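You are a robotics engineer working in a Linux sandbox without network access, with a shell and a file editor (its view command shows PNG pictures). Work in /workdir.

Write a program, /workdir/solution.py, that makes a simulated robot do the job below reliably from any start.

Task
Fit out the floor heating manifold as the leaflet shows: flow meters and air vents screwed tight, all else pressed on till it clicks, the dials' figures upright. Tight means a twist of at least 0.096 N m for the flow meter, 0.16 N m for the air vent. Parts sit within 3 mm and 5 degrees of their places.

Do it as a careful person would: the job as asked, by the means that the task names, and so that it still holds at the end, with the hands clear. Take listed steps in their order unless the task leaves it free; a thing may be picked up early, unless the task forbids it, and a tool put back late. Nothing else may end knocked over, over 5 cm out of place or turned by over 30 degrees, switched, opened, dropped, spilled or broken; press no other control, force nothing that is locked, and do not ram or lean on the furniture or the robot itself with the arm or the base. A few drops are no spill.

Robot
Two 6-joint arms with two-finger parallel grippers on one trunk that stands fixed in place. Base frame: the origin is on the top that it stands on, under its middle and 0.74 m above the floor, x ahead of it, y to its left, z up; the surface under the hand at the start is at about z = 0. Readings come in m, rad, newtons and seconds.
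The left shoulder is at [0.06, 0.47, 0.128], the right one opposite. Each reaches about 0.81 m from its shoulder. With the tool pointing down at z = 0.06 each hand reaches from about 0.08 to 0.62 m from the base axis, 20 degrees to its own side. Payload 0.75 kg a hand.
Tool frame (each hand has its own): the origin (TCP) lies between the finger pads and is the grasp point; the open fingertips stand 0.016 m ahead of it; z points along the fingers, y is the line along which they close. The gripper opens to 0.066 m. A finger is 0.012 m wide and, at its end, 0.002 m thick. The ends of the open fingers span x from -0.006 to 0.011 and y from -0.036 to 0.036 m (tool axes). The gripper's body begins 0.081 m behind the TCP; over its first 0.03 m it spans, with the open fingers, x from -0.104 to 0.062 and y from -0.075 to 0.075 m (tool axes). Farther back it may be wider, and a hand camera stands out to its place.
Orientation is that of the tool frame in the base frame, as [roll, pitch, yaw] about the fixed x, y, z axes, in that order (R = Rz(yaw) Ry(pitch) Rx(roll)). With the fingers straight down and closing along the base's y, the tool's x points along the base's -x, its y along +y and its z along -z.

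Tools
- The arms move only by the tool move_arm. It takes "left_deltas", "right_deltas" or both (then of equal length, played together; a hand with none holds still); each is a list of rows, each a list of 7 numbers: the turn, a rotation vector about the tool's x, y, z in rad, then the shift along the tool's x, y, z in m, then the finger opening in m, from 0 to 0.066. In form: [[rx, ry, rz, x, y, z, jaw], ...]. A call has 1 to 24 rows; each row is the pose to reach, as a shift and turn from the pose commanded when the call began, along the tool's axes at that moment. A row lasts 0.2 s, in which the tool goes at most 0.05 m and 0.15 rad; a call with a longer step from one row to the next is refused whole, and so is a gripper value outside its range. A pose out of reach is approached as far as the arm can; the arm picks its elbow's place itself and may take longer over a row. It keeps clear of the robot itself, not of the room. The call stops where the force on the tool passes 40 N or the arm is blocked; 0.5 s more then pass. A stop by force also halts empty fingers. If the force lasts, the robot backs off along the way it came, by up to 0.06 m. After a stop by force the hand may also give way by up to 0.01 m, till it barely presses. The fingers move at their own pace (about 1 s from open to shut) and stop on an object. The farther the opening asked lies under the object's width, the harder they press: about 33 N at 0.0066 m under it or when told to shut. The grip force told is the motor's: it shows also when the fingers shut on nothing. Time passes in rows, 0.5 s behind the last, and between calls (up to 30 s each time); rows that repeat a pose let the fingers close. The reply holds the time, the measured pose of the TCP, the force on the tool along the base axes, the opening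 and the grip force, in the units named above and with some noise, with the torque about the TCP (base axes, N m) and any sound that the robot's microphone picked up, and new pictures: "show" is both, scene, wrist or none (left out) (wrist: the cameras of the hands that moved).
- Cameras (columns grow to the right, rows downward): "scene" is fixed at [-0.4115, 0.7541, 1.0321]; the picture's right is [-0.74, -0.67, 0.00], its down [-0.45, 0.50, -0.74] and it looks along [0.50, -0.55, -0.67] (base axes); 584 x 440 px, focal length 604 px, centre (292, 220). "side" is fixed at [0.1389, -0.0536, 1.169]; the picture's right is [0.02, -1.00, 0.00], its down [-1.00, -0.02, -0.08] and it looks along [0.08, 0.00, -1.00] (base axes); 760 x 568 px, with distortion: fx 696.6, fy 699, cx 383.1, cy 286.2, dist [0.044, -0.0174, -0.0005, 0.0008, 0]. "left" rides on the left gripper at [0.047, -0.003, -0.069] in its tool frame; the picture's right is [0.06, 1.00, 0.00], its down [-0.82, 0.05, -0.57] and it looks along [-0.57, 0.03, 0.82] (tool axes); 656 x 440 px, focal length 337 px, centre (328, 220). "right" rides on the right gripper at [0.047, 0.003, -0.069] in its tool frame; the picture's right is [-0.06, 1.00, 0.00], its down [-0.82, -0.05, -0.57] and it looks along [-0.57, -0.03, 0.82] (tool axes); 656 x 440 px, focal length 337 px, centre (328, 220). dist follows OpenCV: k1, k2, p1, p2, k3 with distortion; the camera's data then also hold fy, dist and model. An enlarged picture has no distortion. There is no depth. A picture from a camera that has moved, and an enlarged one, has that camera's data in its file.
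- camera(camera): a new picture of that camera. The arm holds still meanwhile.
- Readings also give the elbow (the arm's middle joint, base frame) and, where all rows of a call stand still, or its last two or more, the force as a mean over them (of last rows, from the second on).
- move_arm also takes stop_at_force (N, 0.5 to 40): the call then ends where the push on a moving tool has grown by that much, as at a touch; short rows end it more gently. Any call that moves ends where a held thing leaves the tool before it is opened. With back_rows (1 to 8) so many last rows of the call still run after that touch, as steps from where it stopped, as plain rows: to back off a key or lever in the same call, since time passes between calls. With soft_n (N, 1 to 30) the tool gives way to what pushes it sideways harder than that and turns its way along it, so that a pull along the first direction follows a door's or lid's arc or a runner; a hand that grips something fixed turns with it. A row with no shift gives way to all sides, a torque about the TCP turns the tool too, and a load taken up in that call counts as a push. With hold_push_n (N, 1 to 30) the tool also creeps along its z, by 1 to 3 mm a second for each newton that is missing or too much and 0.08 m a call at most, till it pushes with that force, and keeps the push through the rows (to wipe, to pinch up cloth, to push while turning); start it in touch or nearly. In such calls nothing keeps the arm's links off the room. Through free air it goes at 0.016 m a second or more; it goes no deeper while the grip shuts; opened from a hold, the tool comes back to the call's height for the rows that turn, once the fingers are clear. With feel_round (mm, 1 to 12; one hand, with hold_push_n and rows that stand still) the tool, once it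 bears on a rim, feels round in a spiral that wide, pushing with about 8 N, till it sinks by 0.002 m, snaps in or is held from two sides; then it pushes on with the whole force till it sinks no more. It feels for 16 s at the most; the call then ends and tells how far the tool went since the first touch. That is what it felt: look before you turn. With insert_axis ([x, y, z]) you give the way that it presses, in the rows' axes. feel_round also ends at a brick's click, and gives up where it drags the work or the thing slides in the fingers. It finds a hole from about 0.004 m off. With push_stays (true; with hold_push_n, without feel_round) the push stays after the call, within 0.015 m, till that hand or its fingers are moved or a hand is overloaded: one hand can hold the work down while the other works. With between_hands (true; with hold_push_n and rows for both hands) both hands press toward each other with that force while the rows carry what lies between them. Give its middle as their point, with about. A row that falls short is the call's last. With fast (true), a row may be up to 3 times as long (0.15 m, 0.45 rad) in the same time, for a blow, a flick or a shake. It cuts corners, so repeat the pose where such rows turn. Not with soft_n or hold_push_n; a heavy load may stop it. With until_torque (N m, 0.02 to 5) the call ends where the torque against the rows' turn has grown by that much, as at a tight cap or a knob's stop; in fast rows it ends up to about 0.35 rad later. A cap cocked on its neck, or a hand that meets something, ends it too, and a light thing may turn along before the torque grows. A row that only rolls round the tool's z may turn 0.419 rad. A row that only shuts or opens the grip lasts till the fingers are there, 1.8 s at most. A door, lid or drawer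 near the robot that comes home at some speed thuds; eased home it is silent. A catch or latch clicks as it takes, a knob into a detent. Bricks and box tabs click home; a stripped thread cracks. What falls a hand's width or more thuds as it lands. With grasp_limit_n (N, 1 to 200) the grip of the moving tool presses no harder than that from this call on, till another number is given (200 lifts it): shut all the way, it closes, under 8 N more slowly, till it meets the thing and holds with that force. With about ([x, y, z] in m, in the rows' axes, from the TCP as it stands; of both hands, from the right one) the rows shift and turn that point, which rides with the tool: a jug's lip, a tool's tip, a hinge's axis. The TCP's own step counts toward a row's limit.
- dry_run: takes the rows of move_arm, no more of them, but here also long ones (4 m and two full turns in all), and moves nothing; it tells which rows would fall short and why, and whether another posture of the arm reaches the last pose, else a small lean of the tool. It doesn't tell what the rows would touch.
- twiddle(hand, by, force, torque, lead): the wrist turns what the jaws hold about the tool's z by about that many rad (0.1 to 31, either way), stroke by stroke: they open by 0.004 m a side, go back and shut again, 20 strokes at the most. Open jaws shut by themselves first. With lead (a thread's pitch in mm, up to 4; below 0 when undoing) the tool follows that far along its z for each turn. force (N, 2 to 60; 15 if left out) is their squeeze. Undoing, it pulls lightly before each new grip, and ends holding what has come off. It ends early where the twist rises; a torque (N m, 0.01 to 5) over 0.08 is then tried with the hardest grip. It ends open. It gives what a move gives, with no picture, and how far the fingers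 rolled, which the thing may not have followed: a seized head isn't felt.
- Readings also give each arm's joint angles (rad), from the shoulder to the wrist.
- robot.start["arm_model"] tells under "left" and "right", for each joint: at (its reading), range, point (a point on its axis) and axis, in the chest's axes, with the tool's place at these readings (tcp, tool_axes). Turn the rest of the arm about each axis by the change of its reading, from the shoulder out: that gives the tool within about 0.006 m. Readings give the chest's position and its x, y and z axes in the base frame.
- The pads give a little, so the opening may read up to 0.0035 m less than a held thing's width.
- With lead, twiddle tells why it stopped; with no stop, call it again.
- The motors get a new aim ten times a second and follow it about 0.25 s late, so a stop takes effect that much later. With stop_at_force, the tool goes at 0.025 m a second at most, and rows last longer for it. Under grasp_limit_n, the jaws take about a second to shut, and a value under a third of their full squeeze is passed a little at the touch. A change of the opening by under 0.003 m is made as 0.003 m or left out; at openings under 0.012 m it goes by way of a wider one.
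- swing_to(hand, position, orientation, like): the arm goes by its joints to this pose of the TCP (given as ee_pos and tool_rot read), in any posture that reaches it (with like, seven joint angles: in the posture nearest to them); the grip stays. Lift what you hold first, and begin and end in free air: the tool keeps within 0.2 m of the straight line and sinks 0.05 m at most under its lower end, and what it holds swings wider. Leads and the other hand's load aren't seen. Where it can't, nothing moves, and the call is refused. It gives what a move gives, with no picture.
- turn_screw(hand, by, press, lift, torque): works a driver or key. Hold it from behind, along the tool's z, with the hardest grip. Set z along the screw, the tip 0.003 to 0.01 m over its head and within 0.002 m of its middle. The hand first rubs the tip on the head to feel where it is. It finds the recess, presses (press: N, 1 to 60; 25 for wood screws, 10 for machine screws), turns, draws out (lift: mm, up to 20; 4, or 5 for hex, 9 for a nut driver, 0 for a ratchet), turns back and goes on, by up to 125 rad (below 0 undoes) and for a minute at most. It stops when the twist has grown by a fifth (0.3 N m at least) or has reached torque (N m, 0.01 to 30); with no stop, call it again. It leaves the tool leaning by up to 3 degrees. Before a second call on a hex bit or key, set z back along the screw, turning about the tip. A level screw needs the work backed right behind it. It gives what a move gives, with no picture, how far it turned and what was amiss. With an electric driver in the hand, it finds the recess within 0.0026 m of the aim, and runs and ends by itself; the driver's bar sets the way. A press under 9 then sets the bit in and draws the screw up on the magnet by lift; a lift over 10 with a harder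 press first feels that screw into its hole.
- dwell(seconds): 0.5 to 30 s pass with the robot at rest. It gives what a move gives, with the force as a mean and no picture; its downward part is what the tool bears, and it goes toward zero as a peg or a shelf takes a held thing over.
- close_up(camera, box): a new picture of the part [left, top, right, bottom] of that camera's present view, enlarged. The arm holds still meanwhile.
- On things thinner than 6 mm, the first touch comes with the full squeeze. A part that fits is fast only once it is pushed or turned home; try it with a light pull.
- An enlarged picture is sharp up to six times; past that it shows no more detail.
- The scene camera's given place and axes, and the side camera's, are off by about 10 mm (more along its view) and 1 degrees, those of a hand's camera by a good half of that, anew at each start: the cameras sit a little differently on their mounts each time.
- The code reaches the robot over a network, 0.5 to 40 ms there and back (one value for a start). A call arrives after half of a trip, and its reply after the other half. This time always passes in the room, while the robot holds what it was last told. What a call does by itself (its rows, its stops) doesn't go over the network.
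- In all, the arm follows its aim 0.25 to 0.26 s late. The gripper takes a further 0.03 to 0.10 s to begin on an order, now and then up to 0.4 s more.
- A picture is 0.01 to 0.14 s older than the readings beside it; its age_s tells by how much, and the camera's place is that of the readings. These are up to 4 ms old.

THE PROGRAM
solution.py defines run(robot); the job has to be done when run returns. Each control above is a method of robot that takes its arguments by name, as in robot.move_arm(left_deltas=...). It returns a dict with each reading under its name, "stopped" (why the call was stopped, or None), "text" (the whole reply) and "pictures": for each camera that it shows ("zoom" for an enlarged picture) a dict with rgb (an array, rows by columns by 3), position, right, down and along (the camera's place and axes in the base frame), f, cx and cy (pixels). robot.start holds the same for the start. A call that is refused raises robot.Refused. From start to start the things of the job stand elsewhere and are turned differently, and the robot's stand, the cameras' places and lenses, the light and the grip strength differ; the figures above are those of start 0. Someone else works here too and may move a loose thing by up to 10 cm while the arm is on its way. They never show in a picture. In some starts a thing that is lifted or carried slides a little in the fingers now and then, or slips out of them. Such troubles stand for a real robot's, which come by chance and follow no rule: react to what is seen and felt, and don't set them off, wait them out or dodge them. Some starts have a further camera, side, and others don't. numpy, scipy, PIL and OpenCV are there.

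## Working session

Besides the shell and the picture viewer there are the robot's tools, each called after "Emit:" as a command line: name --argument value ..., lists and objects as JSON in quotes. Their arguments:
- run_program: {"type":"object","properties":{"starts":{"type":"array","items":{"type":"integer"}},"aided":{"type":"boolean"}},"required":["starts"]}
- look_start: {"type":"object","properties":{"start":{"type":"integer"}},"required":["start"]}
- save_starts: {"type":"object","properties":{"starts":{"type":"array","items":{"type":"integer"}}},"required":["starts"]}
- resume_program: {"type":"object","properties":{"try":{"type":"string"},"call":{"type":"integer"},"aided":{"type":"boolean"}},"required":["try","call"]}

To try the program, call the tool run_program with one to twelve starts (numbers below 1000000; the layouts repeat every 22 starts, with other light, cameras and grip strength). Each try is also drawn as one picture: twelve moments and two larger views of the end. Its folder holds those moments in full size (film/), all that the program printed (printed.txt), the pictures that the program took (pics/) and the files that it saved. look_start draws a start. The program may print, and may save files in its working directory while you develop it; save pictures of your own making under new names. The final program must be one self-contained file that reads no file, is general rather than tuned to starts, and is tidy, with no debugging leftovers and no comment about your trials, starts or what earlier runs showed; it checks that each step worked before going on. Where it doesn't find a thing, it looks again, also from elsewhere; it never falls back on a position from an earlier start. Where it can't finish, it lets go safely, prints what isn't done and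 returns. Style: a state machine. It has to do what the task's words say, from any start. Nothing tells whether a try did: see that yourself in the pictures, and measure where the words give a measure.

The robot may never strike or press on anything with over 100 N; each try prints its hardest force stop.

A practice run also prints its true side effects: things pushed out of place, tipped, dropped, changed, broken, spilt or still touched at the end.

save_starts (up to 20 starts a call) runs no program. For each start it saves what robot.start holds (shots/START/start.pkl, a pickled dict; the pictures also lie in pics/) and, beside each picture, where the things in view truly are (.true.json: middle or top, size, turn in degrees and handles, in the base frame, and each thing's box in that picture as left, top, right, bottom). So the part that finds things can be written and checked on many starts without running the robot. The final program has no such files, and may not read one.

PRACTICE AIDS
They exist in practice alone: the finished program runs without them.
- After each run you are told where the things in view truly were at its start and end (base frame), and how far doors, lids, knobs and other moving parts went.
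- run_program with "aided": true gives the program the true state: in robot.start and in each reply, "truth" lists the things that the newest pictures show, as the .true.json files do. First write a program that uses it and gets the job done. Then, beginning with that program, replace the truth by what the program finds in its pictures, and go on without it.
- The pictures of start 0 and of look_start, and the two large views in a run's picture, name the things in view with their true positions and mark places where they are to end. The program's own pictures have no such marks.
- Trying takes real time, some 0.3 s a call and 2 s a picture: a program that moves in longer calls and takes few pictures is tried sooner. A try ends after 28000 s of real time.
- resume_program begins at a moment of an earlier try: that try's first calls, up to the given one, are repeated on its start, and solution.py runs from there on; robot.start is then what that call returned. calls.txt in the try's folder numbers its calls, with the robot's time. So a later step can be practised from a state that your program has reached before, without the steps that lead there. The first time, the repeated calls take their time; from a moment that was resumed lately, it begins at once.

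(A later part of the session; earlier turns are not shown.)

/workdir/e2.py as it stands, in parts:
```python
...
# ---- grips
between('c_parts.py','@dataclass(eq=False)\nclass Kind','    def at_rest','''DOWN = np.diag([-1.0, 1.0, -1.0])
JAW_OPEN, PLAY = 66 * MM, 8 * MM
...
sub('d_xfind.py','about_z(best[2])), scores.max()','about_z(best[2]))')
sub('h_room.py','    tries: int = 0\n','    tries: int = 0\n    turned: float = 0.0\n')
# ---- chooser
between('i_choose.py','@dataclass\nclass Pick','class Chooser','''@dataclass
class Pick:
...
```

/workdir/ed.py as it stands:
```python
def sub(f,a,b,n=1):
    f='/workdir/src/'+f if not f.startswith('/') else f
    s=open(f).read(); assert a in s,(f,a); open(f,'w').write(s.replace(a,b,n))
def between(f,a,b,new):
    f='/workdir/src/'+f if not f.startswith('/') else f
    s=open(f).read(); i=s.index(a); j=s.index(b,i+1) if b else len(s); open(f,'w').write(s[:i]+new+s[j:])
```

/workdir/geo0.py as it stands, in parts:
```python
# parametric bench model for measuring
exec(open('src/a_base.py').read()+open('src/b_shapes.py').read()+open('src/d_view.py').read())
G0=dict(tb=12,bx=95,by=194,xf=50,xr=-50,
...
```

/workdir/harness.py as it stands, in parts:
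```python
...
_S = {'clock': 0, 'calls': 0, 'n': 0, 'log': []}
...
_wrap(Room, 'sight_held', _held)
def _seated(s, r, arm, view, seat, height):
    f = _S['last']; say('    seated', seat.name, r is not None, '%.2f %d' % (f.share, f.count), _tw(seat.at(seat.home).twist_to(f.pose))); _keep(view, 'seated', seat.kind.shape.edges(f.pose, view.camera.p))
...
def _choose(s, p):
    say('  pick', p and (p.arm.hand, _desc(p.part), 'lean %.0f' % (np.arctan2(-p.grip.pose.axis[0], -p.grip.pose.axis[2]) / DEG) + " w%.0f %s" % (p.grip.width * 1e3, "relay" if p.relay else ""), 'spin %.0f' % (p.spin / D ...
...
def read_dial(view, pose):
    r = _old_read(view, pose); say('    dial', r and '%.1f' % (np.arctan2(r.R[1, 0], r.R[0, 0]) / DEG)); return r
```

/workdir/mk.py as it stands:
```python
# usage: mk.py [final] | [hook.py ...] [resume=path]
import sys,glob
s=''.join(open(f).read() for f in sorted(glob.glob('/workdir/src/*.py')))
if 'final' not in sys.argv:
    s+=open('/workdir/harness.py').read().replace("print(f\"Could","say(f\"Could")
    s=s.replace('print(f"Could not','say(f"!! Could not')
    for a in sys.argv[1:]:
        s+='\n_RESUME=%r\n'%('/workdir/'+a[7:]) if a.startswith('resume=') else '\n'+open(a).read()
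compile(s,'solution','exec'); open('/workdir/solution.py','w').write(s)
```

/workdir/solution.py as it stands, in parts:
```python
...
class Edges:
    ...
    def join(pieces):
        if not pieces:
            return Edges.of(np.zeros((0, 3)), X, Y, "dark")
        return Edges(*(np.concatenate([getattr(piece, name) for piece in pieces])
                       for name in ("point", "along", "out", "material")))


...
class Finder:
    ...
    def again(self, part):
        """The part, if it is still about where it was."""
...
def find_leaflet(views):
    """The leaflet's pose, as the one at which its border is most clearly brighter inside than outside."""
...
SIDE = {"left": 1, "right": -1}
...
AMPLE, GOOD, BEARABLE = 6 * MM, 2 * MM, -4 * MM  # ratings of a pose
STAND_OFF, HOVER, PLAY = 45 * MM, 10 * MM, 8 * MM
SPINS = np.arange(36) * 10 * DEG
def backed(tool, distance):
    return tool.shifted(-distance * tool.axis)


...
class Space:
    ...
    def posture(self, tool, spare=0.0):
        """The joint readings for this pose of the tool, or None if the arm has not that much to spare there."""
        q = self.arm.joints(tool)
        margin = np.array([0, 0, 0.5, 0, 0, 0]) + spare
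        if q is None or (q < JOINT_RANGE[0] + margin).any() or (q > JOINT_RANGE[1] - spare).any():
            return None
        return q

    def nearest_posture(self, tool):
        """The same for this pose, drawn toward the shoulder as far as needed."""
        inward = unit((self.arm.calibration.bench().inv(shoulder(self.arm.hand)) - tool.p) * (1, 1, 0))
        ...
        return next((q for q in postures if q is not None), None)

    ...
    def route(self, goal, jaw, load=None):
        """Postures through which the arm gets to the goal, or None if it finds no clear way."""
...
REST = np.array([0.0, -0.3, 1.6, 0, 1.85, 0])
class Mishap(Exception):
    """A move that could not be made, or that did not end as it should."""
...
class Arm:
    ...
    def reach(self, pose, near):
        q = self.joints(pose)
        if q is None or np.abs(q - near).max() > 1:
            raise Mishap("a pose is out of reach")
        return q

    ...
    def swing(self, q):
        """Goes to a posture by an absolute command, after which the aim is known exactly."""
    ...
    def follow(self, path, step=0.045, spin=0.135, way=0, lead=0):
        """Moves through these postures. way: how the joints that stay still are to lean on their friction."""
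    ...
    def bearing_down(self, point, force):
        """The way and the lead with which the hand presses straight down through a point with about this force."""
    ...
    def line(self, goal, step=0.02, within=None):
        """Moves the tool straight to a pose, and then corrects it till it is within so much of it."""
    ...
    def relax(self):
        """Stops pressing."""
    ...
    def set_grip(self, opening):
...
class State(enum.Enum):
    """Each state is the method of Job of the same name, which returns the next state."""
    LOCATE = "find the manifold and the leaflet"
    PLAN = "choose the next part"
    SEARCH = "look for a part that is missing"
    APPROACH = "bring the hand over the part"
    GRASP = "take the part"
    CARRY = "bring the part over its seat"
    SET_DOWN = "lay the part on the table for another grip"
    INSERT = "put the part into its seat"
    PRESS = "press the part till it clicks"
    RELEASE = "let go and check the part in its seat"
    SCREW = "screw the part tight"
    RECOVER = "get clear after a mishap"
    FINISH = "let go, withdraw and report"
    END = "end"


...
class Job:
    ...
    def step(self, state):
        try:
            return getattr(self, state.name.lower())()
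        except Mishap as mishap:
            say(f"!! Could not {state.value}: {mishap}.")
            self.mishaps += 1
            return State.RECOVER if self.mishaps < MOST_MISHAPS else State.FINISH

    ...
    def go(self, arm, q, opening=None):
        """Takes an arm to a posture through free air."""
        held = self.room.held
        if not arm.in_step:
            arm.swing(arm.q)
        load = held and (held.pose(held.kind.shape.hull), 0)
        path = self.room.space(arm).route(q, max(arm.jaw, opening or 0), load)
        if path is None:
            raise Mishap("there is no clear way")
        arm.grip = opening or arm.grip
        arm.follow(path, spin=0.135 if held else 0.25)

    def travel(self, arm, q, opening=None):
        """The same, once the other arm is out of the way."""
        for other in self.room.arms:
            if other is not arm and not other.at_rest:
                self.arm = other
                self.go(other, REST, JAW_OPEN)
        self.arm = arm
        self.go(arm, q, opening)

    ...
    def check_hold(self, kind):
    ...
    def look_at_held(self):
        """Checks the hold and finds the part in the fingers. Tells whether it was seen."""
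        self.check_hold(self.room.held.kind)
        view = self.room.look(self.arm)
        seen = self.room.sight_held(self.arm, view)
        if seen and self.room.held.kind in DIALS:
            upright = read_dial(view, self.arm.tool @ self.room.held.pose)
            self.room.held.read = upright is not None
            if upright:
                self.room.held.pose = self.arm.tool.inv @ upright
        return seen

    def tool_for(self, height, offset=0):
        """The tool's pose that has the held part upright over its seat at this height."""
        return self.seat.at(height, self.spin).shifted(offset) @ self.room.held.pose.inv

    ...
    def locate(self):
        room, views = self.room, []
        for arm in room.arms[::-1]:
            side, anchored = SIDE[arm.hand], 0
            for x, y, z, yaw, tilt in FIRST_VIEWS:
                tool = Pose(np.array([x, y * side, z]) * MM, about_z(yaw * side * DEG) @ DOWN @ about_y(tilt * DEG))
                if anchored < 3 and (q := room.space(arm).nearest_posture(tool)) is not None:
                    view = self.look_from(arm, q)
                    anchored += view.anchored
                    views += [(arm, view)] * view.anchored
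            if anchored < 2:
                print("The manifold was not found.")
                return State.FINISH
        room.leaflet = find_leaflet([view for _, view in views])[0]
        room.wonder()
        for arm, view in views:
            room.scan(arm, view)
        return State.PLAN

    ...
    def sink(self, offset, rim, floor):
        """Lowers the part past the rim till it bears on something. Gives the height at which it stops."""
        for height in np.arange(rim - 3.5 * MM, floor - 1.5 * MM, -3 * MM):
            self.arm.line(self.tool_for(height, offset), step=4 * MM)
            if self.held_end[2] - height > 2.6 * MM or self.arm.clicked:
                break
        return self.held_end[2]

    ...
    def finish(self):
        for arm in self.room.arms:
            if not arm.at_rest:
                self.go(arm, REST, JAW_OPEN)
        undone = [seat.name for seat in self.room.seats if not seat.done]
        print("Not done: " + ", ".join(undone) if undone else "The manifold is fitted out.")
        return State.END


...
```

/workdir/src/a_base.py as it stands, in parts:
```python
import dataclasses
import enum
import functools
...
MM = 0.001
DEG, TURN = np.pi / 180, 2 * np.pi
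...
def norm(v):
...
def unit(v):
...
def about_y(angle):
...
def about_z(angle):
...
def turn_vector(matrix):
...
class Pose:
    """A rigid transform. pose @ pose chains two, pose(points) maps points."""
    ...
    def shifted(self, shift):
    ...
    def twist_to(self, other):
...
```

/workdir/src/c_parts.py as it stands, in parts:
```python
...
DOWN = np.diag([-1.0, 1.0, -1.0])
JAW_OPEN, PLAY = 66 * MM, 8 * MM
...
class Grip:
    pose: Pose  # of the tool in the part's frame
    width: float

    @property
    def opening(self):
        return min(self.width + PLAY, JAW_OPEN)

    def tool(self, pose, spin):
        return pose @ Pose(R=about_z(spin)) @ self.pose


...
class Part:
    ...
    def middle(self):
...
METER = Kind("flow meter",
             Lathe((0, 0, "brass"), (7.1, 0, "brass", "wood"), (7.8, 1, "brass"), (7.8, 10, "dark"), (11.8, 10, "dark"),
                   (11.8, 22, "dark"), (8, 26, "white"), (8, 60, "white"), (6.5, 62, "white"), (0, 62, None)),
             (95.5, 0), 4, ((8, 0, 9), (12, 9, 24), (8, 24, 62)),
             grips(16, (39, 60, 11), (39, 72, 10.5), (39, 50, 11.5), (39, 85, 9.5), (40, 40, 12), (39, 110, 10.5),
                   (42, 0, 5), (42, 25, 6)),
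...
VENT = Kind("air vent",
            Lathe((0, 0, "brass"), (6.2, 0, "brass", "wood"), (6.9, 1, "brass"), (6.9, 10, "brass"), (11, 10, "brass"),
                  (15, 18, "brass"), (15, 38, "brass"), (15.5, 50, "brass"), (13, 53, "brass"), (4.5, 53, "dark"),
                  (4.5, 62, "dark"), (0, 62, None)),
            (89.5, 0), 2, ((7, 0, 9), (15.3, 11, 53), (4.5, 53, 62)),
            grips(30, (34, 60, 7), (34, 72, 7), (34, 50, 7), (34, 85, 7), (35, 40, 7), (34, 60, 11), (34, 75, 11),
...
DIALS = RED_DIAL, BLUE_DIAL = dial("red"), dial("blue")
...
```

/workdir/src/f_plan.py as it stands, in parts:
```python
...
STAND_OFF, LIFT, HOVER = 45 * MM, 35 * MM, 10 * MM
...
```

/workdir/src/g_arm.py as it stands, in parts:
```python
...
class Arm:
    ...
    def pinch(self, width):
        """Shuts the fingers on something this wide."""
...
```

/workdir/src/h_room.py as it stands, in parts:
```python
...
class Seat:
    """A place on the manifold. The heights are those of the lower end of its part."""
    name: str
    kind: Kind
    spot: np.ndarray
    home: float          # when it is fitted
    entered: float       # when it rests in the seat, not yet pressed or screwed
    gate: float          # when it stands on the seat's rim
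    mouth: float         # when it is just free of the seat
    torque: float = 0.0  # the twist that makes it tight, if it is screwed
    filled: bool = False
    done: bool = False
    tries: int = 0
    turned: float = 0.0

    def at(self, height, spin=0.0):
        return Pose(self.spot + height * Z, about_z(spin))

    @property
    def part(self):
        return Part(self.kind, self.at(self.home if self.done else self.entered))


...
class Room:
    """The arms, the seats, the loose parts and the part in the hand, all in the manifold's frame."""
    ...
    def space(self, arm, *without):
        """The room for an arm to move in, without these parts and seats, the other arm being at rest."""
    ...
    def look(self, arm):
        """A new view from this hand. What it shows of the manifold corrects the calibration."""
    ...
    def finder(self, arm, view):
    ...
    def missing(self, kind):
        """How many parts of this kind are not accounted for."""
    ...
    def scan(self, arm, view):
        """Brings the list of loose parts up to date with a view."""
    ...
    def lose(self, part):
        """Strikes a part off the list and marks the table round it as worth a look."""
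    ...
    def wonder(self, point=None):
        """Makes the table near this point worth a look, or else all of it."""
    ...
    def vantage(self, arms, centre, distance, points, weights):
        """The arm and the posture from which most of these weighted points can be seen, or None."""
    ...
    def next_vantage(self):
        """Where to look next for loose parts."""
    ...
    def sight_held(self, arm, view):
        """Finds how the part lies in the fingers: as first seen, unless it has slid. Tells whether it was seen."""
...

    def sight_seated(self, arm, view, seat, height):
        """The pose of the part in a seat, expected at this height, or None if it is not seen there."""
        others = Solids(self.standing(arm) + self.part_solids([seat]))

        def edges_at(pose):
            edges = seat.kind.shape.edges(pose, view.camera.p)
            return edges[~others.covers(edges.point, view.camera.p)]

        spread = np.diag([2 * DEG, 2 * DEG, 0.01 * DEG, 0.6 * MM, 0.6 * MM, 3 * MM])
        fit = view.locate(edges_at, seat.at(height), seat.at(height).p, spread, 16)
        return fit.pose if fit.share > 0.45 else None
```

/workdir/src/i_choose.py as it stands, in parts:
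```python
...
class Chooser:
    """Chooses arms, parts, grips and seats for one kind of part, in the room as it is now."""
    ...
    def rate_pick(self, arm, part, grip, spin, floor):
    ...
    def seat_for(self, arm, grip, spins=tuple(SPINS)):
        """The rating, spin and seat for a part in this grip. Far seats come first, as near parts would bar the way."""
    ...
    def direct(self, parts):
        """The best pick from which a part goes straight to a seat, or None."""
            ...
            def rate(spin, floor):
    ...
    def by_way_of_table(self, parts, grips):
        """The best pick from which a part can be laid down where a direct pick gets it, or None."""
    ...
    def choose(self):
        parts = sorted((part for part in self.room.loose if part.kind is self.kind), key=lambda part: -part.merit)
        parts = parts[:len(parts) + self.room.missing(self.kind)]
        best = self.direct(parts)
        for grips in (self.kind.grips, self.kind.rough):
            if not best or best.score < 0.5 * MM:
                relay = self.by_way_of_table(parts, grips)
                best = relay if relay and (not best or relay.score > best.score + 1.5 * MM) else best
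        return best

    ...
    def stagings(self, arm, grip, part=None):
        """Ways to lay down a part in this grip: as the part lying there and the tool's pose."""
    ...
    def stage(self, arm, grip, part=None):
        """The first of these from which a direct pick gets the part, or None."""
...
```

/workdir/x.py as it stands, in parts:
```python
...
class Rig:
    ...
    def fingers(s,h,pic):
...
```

```bash
cd /workdir && cat > e3.py <<'E'
from ed import *
sub('a_base.py','import dataclasses\n','import contextlib\nimport dataclasses\n')
between('h_room.py','    filled: bool = False\n','    def at(self','''    filled: bool = False
    fast: bool = False   # whether its part was heard to click or felt to be tight
    done: bool = False
    tries: int = 0
    turned: float = 0.0

''')
sub('h_room.py','self.at(self.home if self.done else self.entered))','self.at(self.home if self.fast else self.entered))')
between('h_room.py','    def sight_seated','        others =','''    def sight_seated(self, arm, view, seat):
        """The pose of the part in a seat, or None if it is not seen there."""
''')
sub('h_room.py','view.locate(edges_at, seat.at(height), seat.at(height).p, spread, 16)','view.locate(edges_at, seat.part.pose, seat.part.pose.p, spread, 16)')
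sub('i_choose.py','''        parts = parts[:len(parts) + self.room.missing(self.kind)]
''','''        parts = [part for part in parts if part.on_seat] or parts[:len(parts) + self.room.missing(self.kind)]
''')
sub('c_parts.py','''    @property
    def propped''','''    @property
    def on_seat(self):
        return self.lowest > 0.07

    @property
    def propped''')
sub('harness.py','def _seated(s, r, arm, view, seat, height):','def _seated(s, r, arm, view, seat):')
E
python3 e3.py; cat > src/j_job.py <<'E'


# ---------------------------------------------------------------- the job

class State(enum.Enum):
    """Each state is the method of Job of the same name, which returns the next state."""
    LOCATE = "find the manifold and the leaflet"
    PLAN = "choose the next part"
    SEARCH = "look for a part that is missing"
    APPROACH = "bring the hand over the part"
    GRASP = "take the part"
    CARRY = "bring the part over its seat"
    SET_DOWN = "lay the part on the table for another grip"
    INSERT = "put the part into its seat"
    PRESS = "press the part till it clicks"
    RELEASE = "let go of the part in its seat"
    SCREW = "screw the part tight"
    CHECK = "look at the part in its seat"
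    RECOVER = "get clear after a mishap"
    FINISH = "let go, withdraw and report"
    END = "end"


MOST_STATES, MOST_TRIES, MOST_SEARCHES, MOST_MISHAPS = 900, 10, 30, 60
# Poses of the left tool from which to look at the manifold: x, y, z in mm, yaw and tilt in degrees.
FIRST_VIEWS = ((-125, 120, 280, -25, 5), (-20, 70, 210, -110, -20), (20, 150, 220, 10, 5), (-70, 140, 270, -40, 0),
               (-40, 230, 280, -70, 0), (-60, 30, 260, -50, -15), (-150, 40, 260, 0, 10))
# Offsets at which a part is tried on its seat: along the hand, where its camera judges worst, and sideways.
PECKS = np.array([(0, 0), (1.3, 0), (-1.3, 0), (0.6, 1.2), (-0.6, -1.2), (-0.6, 1.2), (0.6, -1.2), (2.6, 0), (-2.6, 0)]) * MM
MOST_PUSH = 36
THREAD_PITCH, THREAD_TURNS = 1.6 * MM, 2.8
TIGHT_MARGIN, WRIST_FRICTION = 1.25, 0.04


class Job:
    def __init__(self, robot):
        self.room = Room(robot)
        self.arm = self.room.arms[0]
        self.pick = self.seat = self.spin = None
        self.spoilt = []
        self.searches = self.mishaps = self.fumbles = 0

    def run(self, state=State.LOCATE):
        for count in itertools.count():
            if state is State.END:
                return
            state = self.step(State.FINISH if count == MOST_STATES else state)

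    def step(self, state):
        try:
            return getattr(self, state.name.lower())()
        except Mishap as mishap:
            print(f"Could not {state.value}: {mishap}.")
            self.mishaps += 1
            return State.RECOVER if self.mishaps < MOST_MISHAPS else State.FINISH

    # -- moves and looks that several states use

    def go(self, arm, q, opening=None):
        """Takes an arm to a posture through free air."""
        held = self.room.held
        if not arm.in_step:
            arm.swing(arm.q)
        load = held and (held.pose(held.kind.shape.hull), 0)
        path = self.room.space(arm).route(q, max(arm.jaw, min(opening or 0, JAW_OPEN)), load)
        if path is None:
            raise Mishap("there is no clear way")
        arm.grip = opening or arm.grip
        arm.follow(path, spin=0.135 if held else 0.25)

    def travel(self, arm, q, opening=None):
        """The same, once the other arm is out of the way."""
        for other in self.room.arms:
            if other is not arm and not other.at_rest:
                self.arm = other
                self.go(other, REST, JAW_OPEN)
        self.arm = arm
        self.go(arm, q, opening)

    def travel_to(self, arm, tool, opening=None):
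        q = self.room.space(arm).posture(tool)
        if q is None:
            raise Mishap("a pose is out of reach")
        self.travel(arm, q, opening)

    def look_from(self, arm, q):
        self.travel(arm, q, JAW_OPEN)
        return self.room.look(arm)

    def look_at_held(self):
        """Checks the hold and finds the part in the fingers. Tells whether it was seen."""
        self.arm.check_hold()
        view = self.room.look(self.arm)
        seen = self.room.sight_held(self.arm, view)
        if seen and self.room.held.kind in DIALS:
            upright = read_dial(view, self.arm.tool @ self.room.held.pose)
            self.room.held.read = upright is not None
            if upright:
                self.room.held.pose = self.arm.tool.inv @ upright
        return seen

    def look_at_seat(self, view):
        """The pose of the part in the seat, a dial's with its x to the top of its figures, or None."""
        pose = self.room.sight_seated(self.arm, view, self.seat)
        return read_dial(view, pose) if pose and self.seat.kind in DIALS else pose

    def tool_for(self, height, offset=0):
        """The tool's pose that has the held part upright over its seat at this height."""
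        return self.seat.at(height, self.spin).shifted(offset) @ self.room.held.pose.inv

    @property
    def held_end(self):
        return (self.arm.tool @ self.room.held.pose).p

    @property
    def held_grip(self):
        return Grip(self.room.held.pose.inv, self.arm.width)

    def let_go(self):
        self.arm.relax()
        self.room.held = None
        self.arm.set_grip(max(self.arm.jaw, self.arm.width) + PLAY)
        self.arm.line(backed(self.arm.tool, STAND_OFF))

    def hover(self, offset, rim):
        self.arm.line(self.tool_for(rim + 3 * MM, offset), within=0.5 * MM)

    def sink(self, offset, rim, floor):
        """Lowers the part past the rim till it bears on something. Gives the height at which it stops."""
        for height in np.arange(rim - 3.5 * MM, floor - 1.5 * MM, -3 * MM):
            self.arm.line(self.tool_for(height, offset), step=4 * MM)
            if self.held_end[2] - height > 2.6 * MM or self.arm.clicked:
                break
        return self.held_end[2]

    def draw_out(self):
        """Lifts the part off its seat, for another try as it is or in a new grip."""
        self.arm.line(self.tool_for(self.seat.mouth + HOVER))
        return State.INSERT if self.seat.tries % 2 else State.SET_DOWN

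    def stroke(self, strokes, point):
        """Grips the part in its seat and turns it once, or till it is tight. Gives the number of spins made."""
        arm, seat, path = self.arm, self.seat, strokes.path
        arm.pinch(seat.kind.width)
        done = stiff = 0
        while done < len(path) - 1 and not seat.fast:
            count = min(2 if stiff else 9 if seat.turned < (THREAD_TURNS - 0.9) * TURN else 5, len(path) - 1 - done)
            arm.follow(arm.q + path[done + 1:done + count + 1] - path[done], spin=strokes.spin, **arm.bearing_down(point, 3))
            done += count
            seat.turned += count * SPINS[1]
            stiff = stiff + 1 if arm.twist > TIGHT_MARGIN * seat.torque + WRIST_FRICTION else 0
            seat.fast = stiff == 2
        arm.relax()
        arm.set_grip(seat.kind.width + 1.5 * PLAY)
        return done

    # -- the states

    def locate(self):
        room, views = self.room, []
        for arm in room.arms[::-1]:
            side, anchored = SIDE[arm.hand], 0
            for x, y, z, yaw, tilt in FIRST_VIEWS:
                tool = Pose(np.array([x, y * side, z]) * MM, about_z(yaw * side * DEG) @ DOWN @ about_y(tilt * DEG))
                if anchored < 3 and (q := room.space(arm).nearest_posture(tool)) is not None:
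                    view = self.look_from(arm, q)
                    anchored += view.anchored
                    views += [(arm, view)] * view.anchored
            if anchored < 2:
                print("The manifold was not found.")
                return State.FINISH
        room.leaflet = find_leaflet([view for _, view in views])
        room.wonder()
        for arm, view in views:
            room.scan(arm, view)
        return State.PLAN

    def plan(self):
        seats = [seat for seat in self.room.seats if not seat.done]
        if not seats or any(seat.tries >= MOST_TRIES for seat in seats):
            return State.FINISH
        self.seat = next((seat for seat in seats if seat.filled), None)
        if self.seat:
            return State.SCREW
        self.pick = Chooser(self.room, seats[0].kind, self.spoilt).choose()
        return State.APPROACH if self.pick else State.SEARCH

    def search(self):
        room = self.room
        self.searches += 1
        if self.searches > MOST_SEARCHES:
            return State.FINISH
        if self.searches == 1:
            kind = next(seat.kind for seat in room.seats if not seat.done)
            for part in room.loose:
                if part.kind is kind:
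                    part.doubt = 10 * MM
                    room.wonder(part.middle)
        if room.interest.sum() < 15:
            room.wonder()
        if vantage := room.next_vantage():
            room.scan(vantage[0], self.look_from(*vantage))
        return State.PLAN

    def approach(self):
        room, pick = self.room, self.pick
        arm, part, planned = pick.arm, pick.part, pick.tool
        self.spoilt.append(dataclasses.replace(pick, part=dataclasses.replace(part)))
        self.travel_to(arm, backed(planned, STAND_OFF), pick.grip.opening + PLAY)
        view = room.look(arm)
        part.doubt = max(part.doubt, 3 * MM)
        room.scan(arm, view)
        if part not in room.loose:
            return State.PLAN
        if part.kind in DIALS and not part.read and (upright := read_dial(view, part.pose)):
            part.pose, part.read = upright, True
            self.spoilt.pop()
            return State.PLAN
        rating = Chooser(room, part.kind).rate_pick(arm, part, pick.grip, pick.spin, -math.inf)
        shift = planned.twist_to(pick.tool)
        if norm(shift[3:]) > 12 * MM or norm(shift[:3]) > 0.4 or rating < min(0, pick.score - 1.5 * MM):
            return State.PLAN
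        return State.GRASP

    def grasp(self):
        room, pick = self.room, self.pick
        arm, part = pick.arm, pick.part
        if room.space(arm, part).rate([pick.tool], arm.jaw) < GOOD:
            arm.grip = pick.grip.opening
        arm.line(backed(pick.tool, 17 * MM))
        found = room.finder(arm, room.look(arm)).again(part)
        if not found:
            arm.line(backed(pick.tool, STAND_OFF))
            room.lose(part)
            return State.PLAN
        part.pose = found.pose
        arm.line(backed(pick.tool, 15 * MM), within=(0.5 if pick.relay else 1) * MM)
        arm.line(pick.tool, step=6 * MM)
        if (pick.tool.p - arm.tool.p) @ pick.tool.axis > 4 * MM:
            raise Mishap("the fingers met something")
        room.loose.remove(part)
        room.held = Part(part.kind, arm.tool.inv @ part.pose, read=part.read)
        room.held.pose.p[1] -= room.held.pose(pick.grip.pose(0.01 * Z)[2] * Z)[1]
        room.taken = dataclasses.replace(room.held, doubt=(10 if part.propped else 2) * MM)
        self.searches = self.fumbles = 0
        arm.pinch(pick.grip.width)
        arm.line(arm.tool.shifted((2 * LIFT if part.on_seat else LIFT) * Z))
        seen = self.look_at_held()
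        if seen:
            self.spoilt.pop()
        return State.CARRY if seen and not pick.relay else State.SET_DOWN

    def carry(self):
        held, arm = self.room.held, self.arm
        if held.kind in DIALS and not held.read:
            return State.SET_DOWN
        spins = (0.0,) if held.read else tuple(SPINS)
        _, self.spin, self.seat = Chooser(self.room, held.kind).seat_for(arm, self.held_grip, spins)
        if self.seat is None:
            return State.SET_DOWN
        arm.clicked = False
        self.travel_to(arm, self.tool_for(self.seat.mouth + HOVER))
        return State.INSERT if self.look_at_held() else State.SET_DOWN

    def set_down(self):
        room, arm, held, self.seat = self.room, self.arm, self.room.held, None
        chooser = Chooser(room, held.kind)
        staged = chooser.stage(arm, self.held_grip) or next(chooser.stagings(arm, self.held_grip), None)
        laid, tool = staged if staged and self.fumbles < 4 else (self.pick.part, self.pick.part.pose @ held.pose.inv)
        end = tool @ held.pose
        self.travel_to(arm, tool.shifted(LIFT * Z))
        self.look_at_held()
        tool = end @ room.held.pose.inv
        arm.line(tool.shifted(8 * MM * Z))
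        arm.line(tool.shifted(-1.5 * MM * Z), step=4 * MM)
        laid.doubt = 10 * MM
        room.loose.append(laid)
        self.let_go()
        room.scan(arm, room.look(arm))
        return State.PLAN

    def insert(self):
        seat, arm = self.seat, self.arm
        seat.tries += 1
        if seat.mouth > seat.gate:
            arm.line(self.tool_for(seat.mouth + 3 * MM), within=1.2 * MM)
            arm.line(self.tool_for(seat.gate + 8 * MM), step=12 * MM)
        arm.line(self.tool_for(seat.gate + 4 * MM), within=1 * MM)
        if self.look_at_held():
            across, rim = unit(arm.tool.R[:, 1] * (1, 1, 0)), seat.gate
            if seat.torque:
                self.hover(5 * MM * across, rim + 1 * MM)
                rim = self.sink(5 * MM * across, rim, rim - 8 * MM)
                arm.line(arm.tool.shifted(3 * MM * Z))
            for along, sideways in PECKS:
                offset = along * np.cross(Z, across) + sideways * across
                self.hover(offset, rim)
                if self.sink(offset, rim, rim - seat.gate + seat.home) < rim - 3.3 * MM or arm.clicked:
                    return State.RELEASE if seat.torque else State.PRESS
                arm.line(arm.tool.shifted(3 * MM * Z))
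        return self.draw_out()

    def press(self):
        arm, force = self.arm, 14
        offset = (self.held_end - self.seat.spot) * (1, 1, 0)
        for _ in range(12):
            if not arm.clicked:
                arm.press(self.tool_for(self.held_end[2], offset), self.held_end, force)
                force += min(12, 1.2 * (MOST_PUSH - norm(arm.force)))
        if not arm.clicked:
            arm.relax()
        return State.RELEASE if arm.clicked else self.draw_out()

    def release(self):
        self.seat.filled, self.seat.fast = True, self.arm.clicked and not self.seat.torque
        self.let_go()
        return State.CHECK

    def screw(self):
        room, seat = self.room, self.seat
        seat.tries += 1
        opening, point = seat.kind.width + 1.5 * PLAY, seat.at(seat.entered + 38 * MM).p
        strokes = max((room.space(arm, seat).strokes(point, opening) for arm in room.arms), key=lambda option: option.value)
        if not strokes.postures:
            raise Mishap("no hand can turn it")
        arm, limit = strokes.arm, seat.turned + 5 * TURN
        self.travel_to(arm, backed(strokes.tools[0], STAND_OFF), opening)
        room.look(arm)
        while seat.turned < limit and not seat.fast:
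            first = strokes.tools[0].shifted(-THREAD_PITCH * np.clip(seat.turned / TURN - 0.5, 0, THREAD_TURNS) * Z)
            if norm((first.p - arm.tool.p) * (1, 1, 0.4)) > 1.3 * MM:
                arm.line(first, within=1 * MM)
            done = self.stroke(strokes, point)
            if not seat.fast:
                arm.follow(arm.q + strokes.path[done - 1::-1] - strokes.path[done], spin=max(strokes.spin, 0.25))
        arm.line(backed(arm.tool, STAND_OFF))
        return State.CHECK

    def check(self):
        room, seat = self.room, self.seat
        pose = self.look_at_seat(room.look(self.arm))
        top = seat.part.pose((seat.kind.shape.top + 3 * MM) * Z)
        if not pose and (vantage := room.vantage([self.arm], top, 0.15, top[None], np.ones(1))):
            pose = self.look_at_seat(self.look_from(*vantage))
        home = pose and pose.p[2] < seat.home + 2.5 * MM and abs(turn_vector(pose.R)[2]) < 4 * DEG
        seat.done = seat.fast = bool(seat.fast and home)
        seat.filled = seat.done or bool(pose and seat.torque)
        if not pose:
            seat.turned = 0.0
            room.wonder(seat.spot)
        elif not seat.filled:
            room.loose.append(Part(seat.kind, seat.at(pose.p[2], turn_vector(pose.R)[2]), read=seat.kind in DIALS))
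        return State.PLAN

    def recover(self):
        room, arm, held, seat = self.room, self.arm, self.room.held, self.seat
        at_seat = held and seat and norm(self.held_end - seat.at(seat.gate).p) < seat.mouth - seat.gate + 2 * HOVER
        if at_seat and (arm.clicked or not arm.holding):
            return State.RELEASE
        if held and arm.holding:
            self.fumbles += 1
            with contextlib.suppress(Mishap):
                arm.line(arm.tool.shifted((seat.mouth + HOVER - self.held_end[2] if at_seat else 2 * HOVER) * Z))
            return State.CARRY if self.look_at_held() and self.fumbles < 3 and not self.pick.relay else State.SET_DOWN
        if held:
            room.wonder(self.held_end)
        room.held = None
        with contextlib.suppress(Mishap):
            arm.set_grip(arm.grip or max(arm.jaw, arm.width) + PLAY)
            arm.line(backed(arm.tool, STAND_OFF if arm.tool.p[2] < 0.18 else 0))
        if seat and seat.filled and not seat.done:
            return State.CHECK
        room.scan(arm, room.look(arm))
        return State.PLAN

    def finish(self):
        if self.room.held and self.arm.holding:
            with contextlib.suppress(Mishap):
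                self.set_down()
        for arm in sorted(self.room.arms, key=lambda arm: arm is not self.arm):
            with contextlib.suppress(Mishap):
                self.go(arm, REST, None if arm.holding else JAW_OPEN)
        undone = [seat.name for seat in self.room.seats if not seat.done]
        print("Not done: " + ", ".join(undone) if undone else "The manifold is fitted out.")
        return State.END


def run(robot):
    Job(robot).run()
E
cat > h_gap.py <<'E'
_START=int(_os.getcwd().split('start')[-1])
_K={0:(VENT,),8:(METER,),20:(METER,),21:(METER,VENT),7:(VENT,),17:(METER,),4:(METER,),6:DIALS,19:DIALS,10:DIALS,2:DIALS,3:(VENT,)}[_START%22]
_oc=Chooser.choose
def _ch(s):
    if s.kind in (METER,VENT):
        hard=[p for p in s.room.loose if p.kind is s.kind and (195*MM<p.middle[1]<238*MM and -.11<p.middle[0]<.15 or p.propped or _START%22==3 and p.middle[1]>.36)]
        if hard and not _S.get('relayed'):
            keep=s.room.loose; parts=hard
            best=s.direct(parts)
            for g in (s.kind.grips,s.kind.rough):
                if not best or best.score<.5*MM:
                    r=s.by_way_of_table(parts,g); best=r if r and (not best or r.score>best.score+1.5*MM) else best
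            _choose(s,best); return best
    return _oc(s)
Chooser.choose=_ch
def _HOOK(job,state,nxt):
    room=job.room
    if state is State.LOCATE:
        room.seats=[s for s in room.seats if s.kind in _K]
        if METER in _K: room.seats=room.seats[1:2]+room.seats[4:5]
        elif VENT in _K: room.seats=room.seats[:1]
        room.wonder(np.array([0,.216,0]))
        for k in range(2):
            v=room.next_vantage()
            if v: room.scan(v[0],job.look_from(*v))
    if state is State.SET_DOWN: _S['relayed']=True
    if state is State.CHECK: _S['relayed']=False
    if job.mishaps>6 or _S['clock']>400 or job.searches>8: return State.END
    return nxt
E
python3 mk.py h_gap.py && python3 -c "
import ast;ast.parse(open('solution.py').read())"; python3 -m pyflakes solution.py 2>/dev/null | head
```

```text
Traceback (most recent call last):
  File "/workdir/e3.py", line 25, in <module>
    sub('harness.py','def _seated(s, r, arm, view, seat, height):','def _seated(s, r, arm, view, seat):')
    ~~~^^^^^^^^^^^^^^^^^^^^^^^^^^^^^^^^^^^^^^^^^^^^^^^^^^^^^^^^^^^^^^^^^^^^^^^^^^^^^^^^^^^^^^^^^^^^^^^^^^
  File "/workdir/ed.py", line 3, in sub
    s=open(f).read(); assert a in s,(f,a); open(f,'w').write(s.replace(a,b,n))
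      ~~~~^^^
FileNotFoundError: [Errno 2] No such file or directory: '/workdir/src/harness.py'
```

```bash
cd /workdir && sed -i 's/def _seated(s, r, arm, view, seat, height):/def _seated(s, r, arm, view, seat):/' harness.py && grep -n "on_seat\|sight_seated" src/*.py | head -20 && python3 mk.py h_gap.py
```

```text
src/c_parts.py:65:    def on_seat(self):
src/h_room.py:234:    def sight_seated(self, arm, view, seat):
src/i_choose.py:105:        parts = [part for part in parts if part.on_seat] or parts[:len(parts) + self.room.missing(self.kind)]
src/j_job.py:104:        pose = self.room.sight_seated(self.arm, view, self.seat)
src/j_job.py:247:        arm.line(arm.tool.shifted((2 * LIFT if part.on_seat else LIFT) * Z))
```

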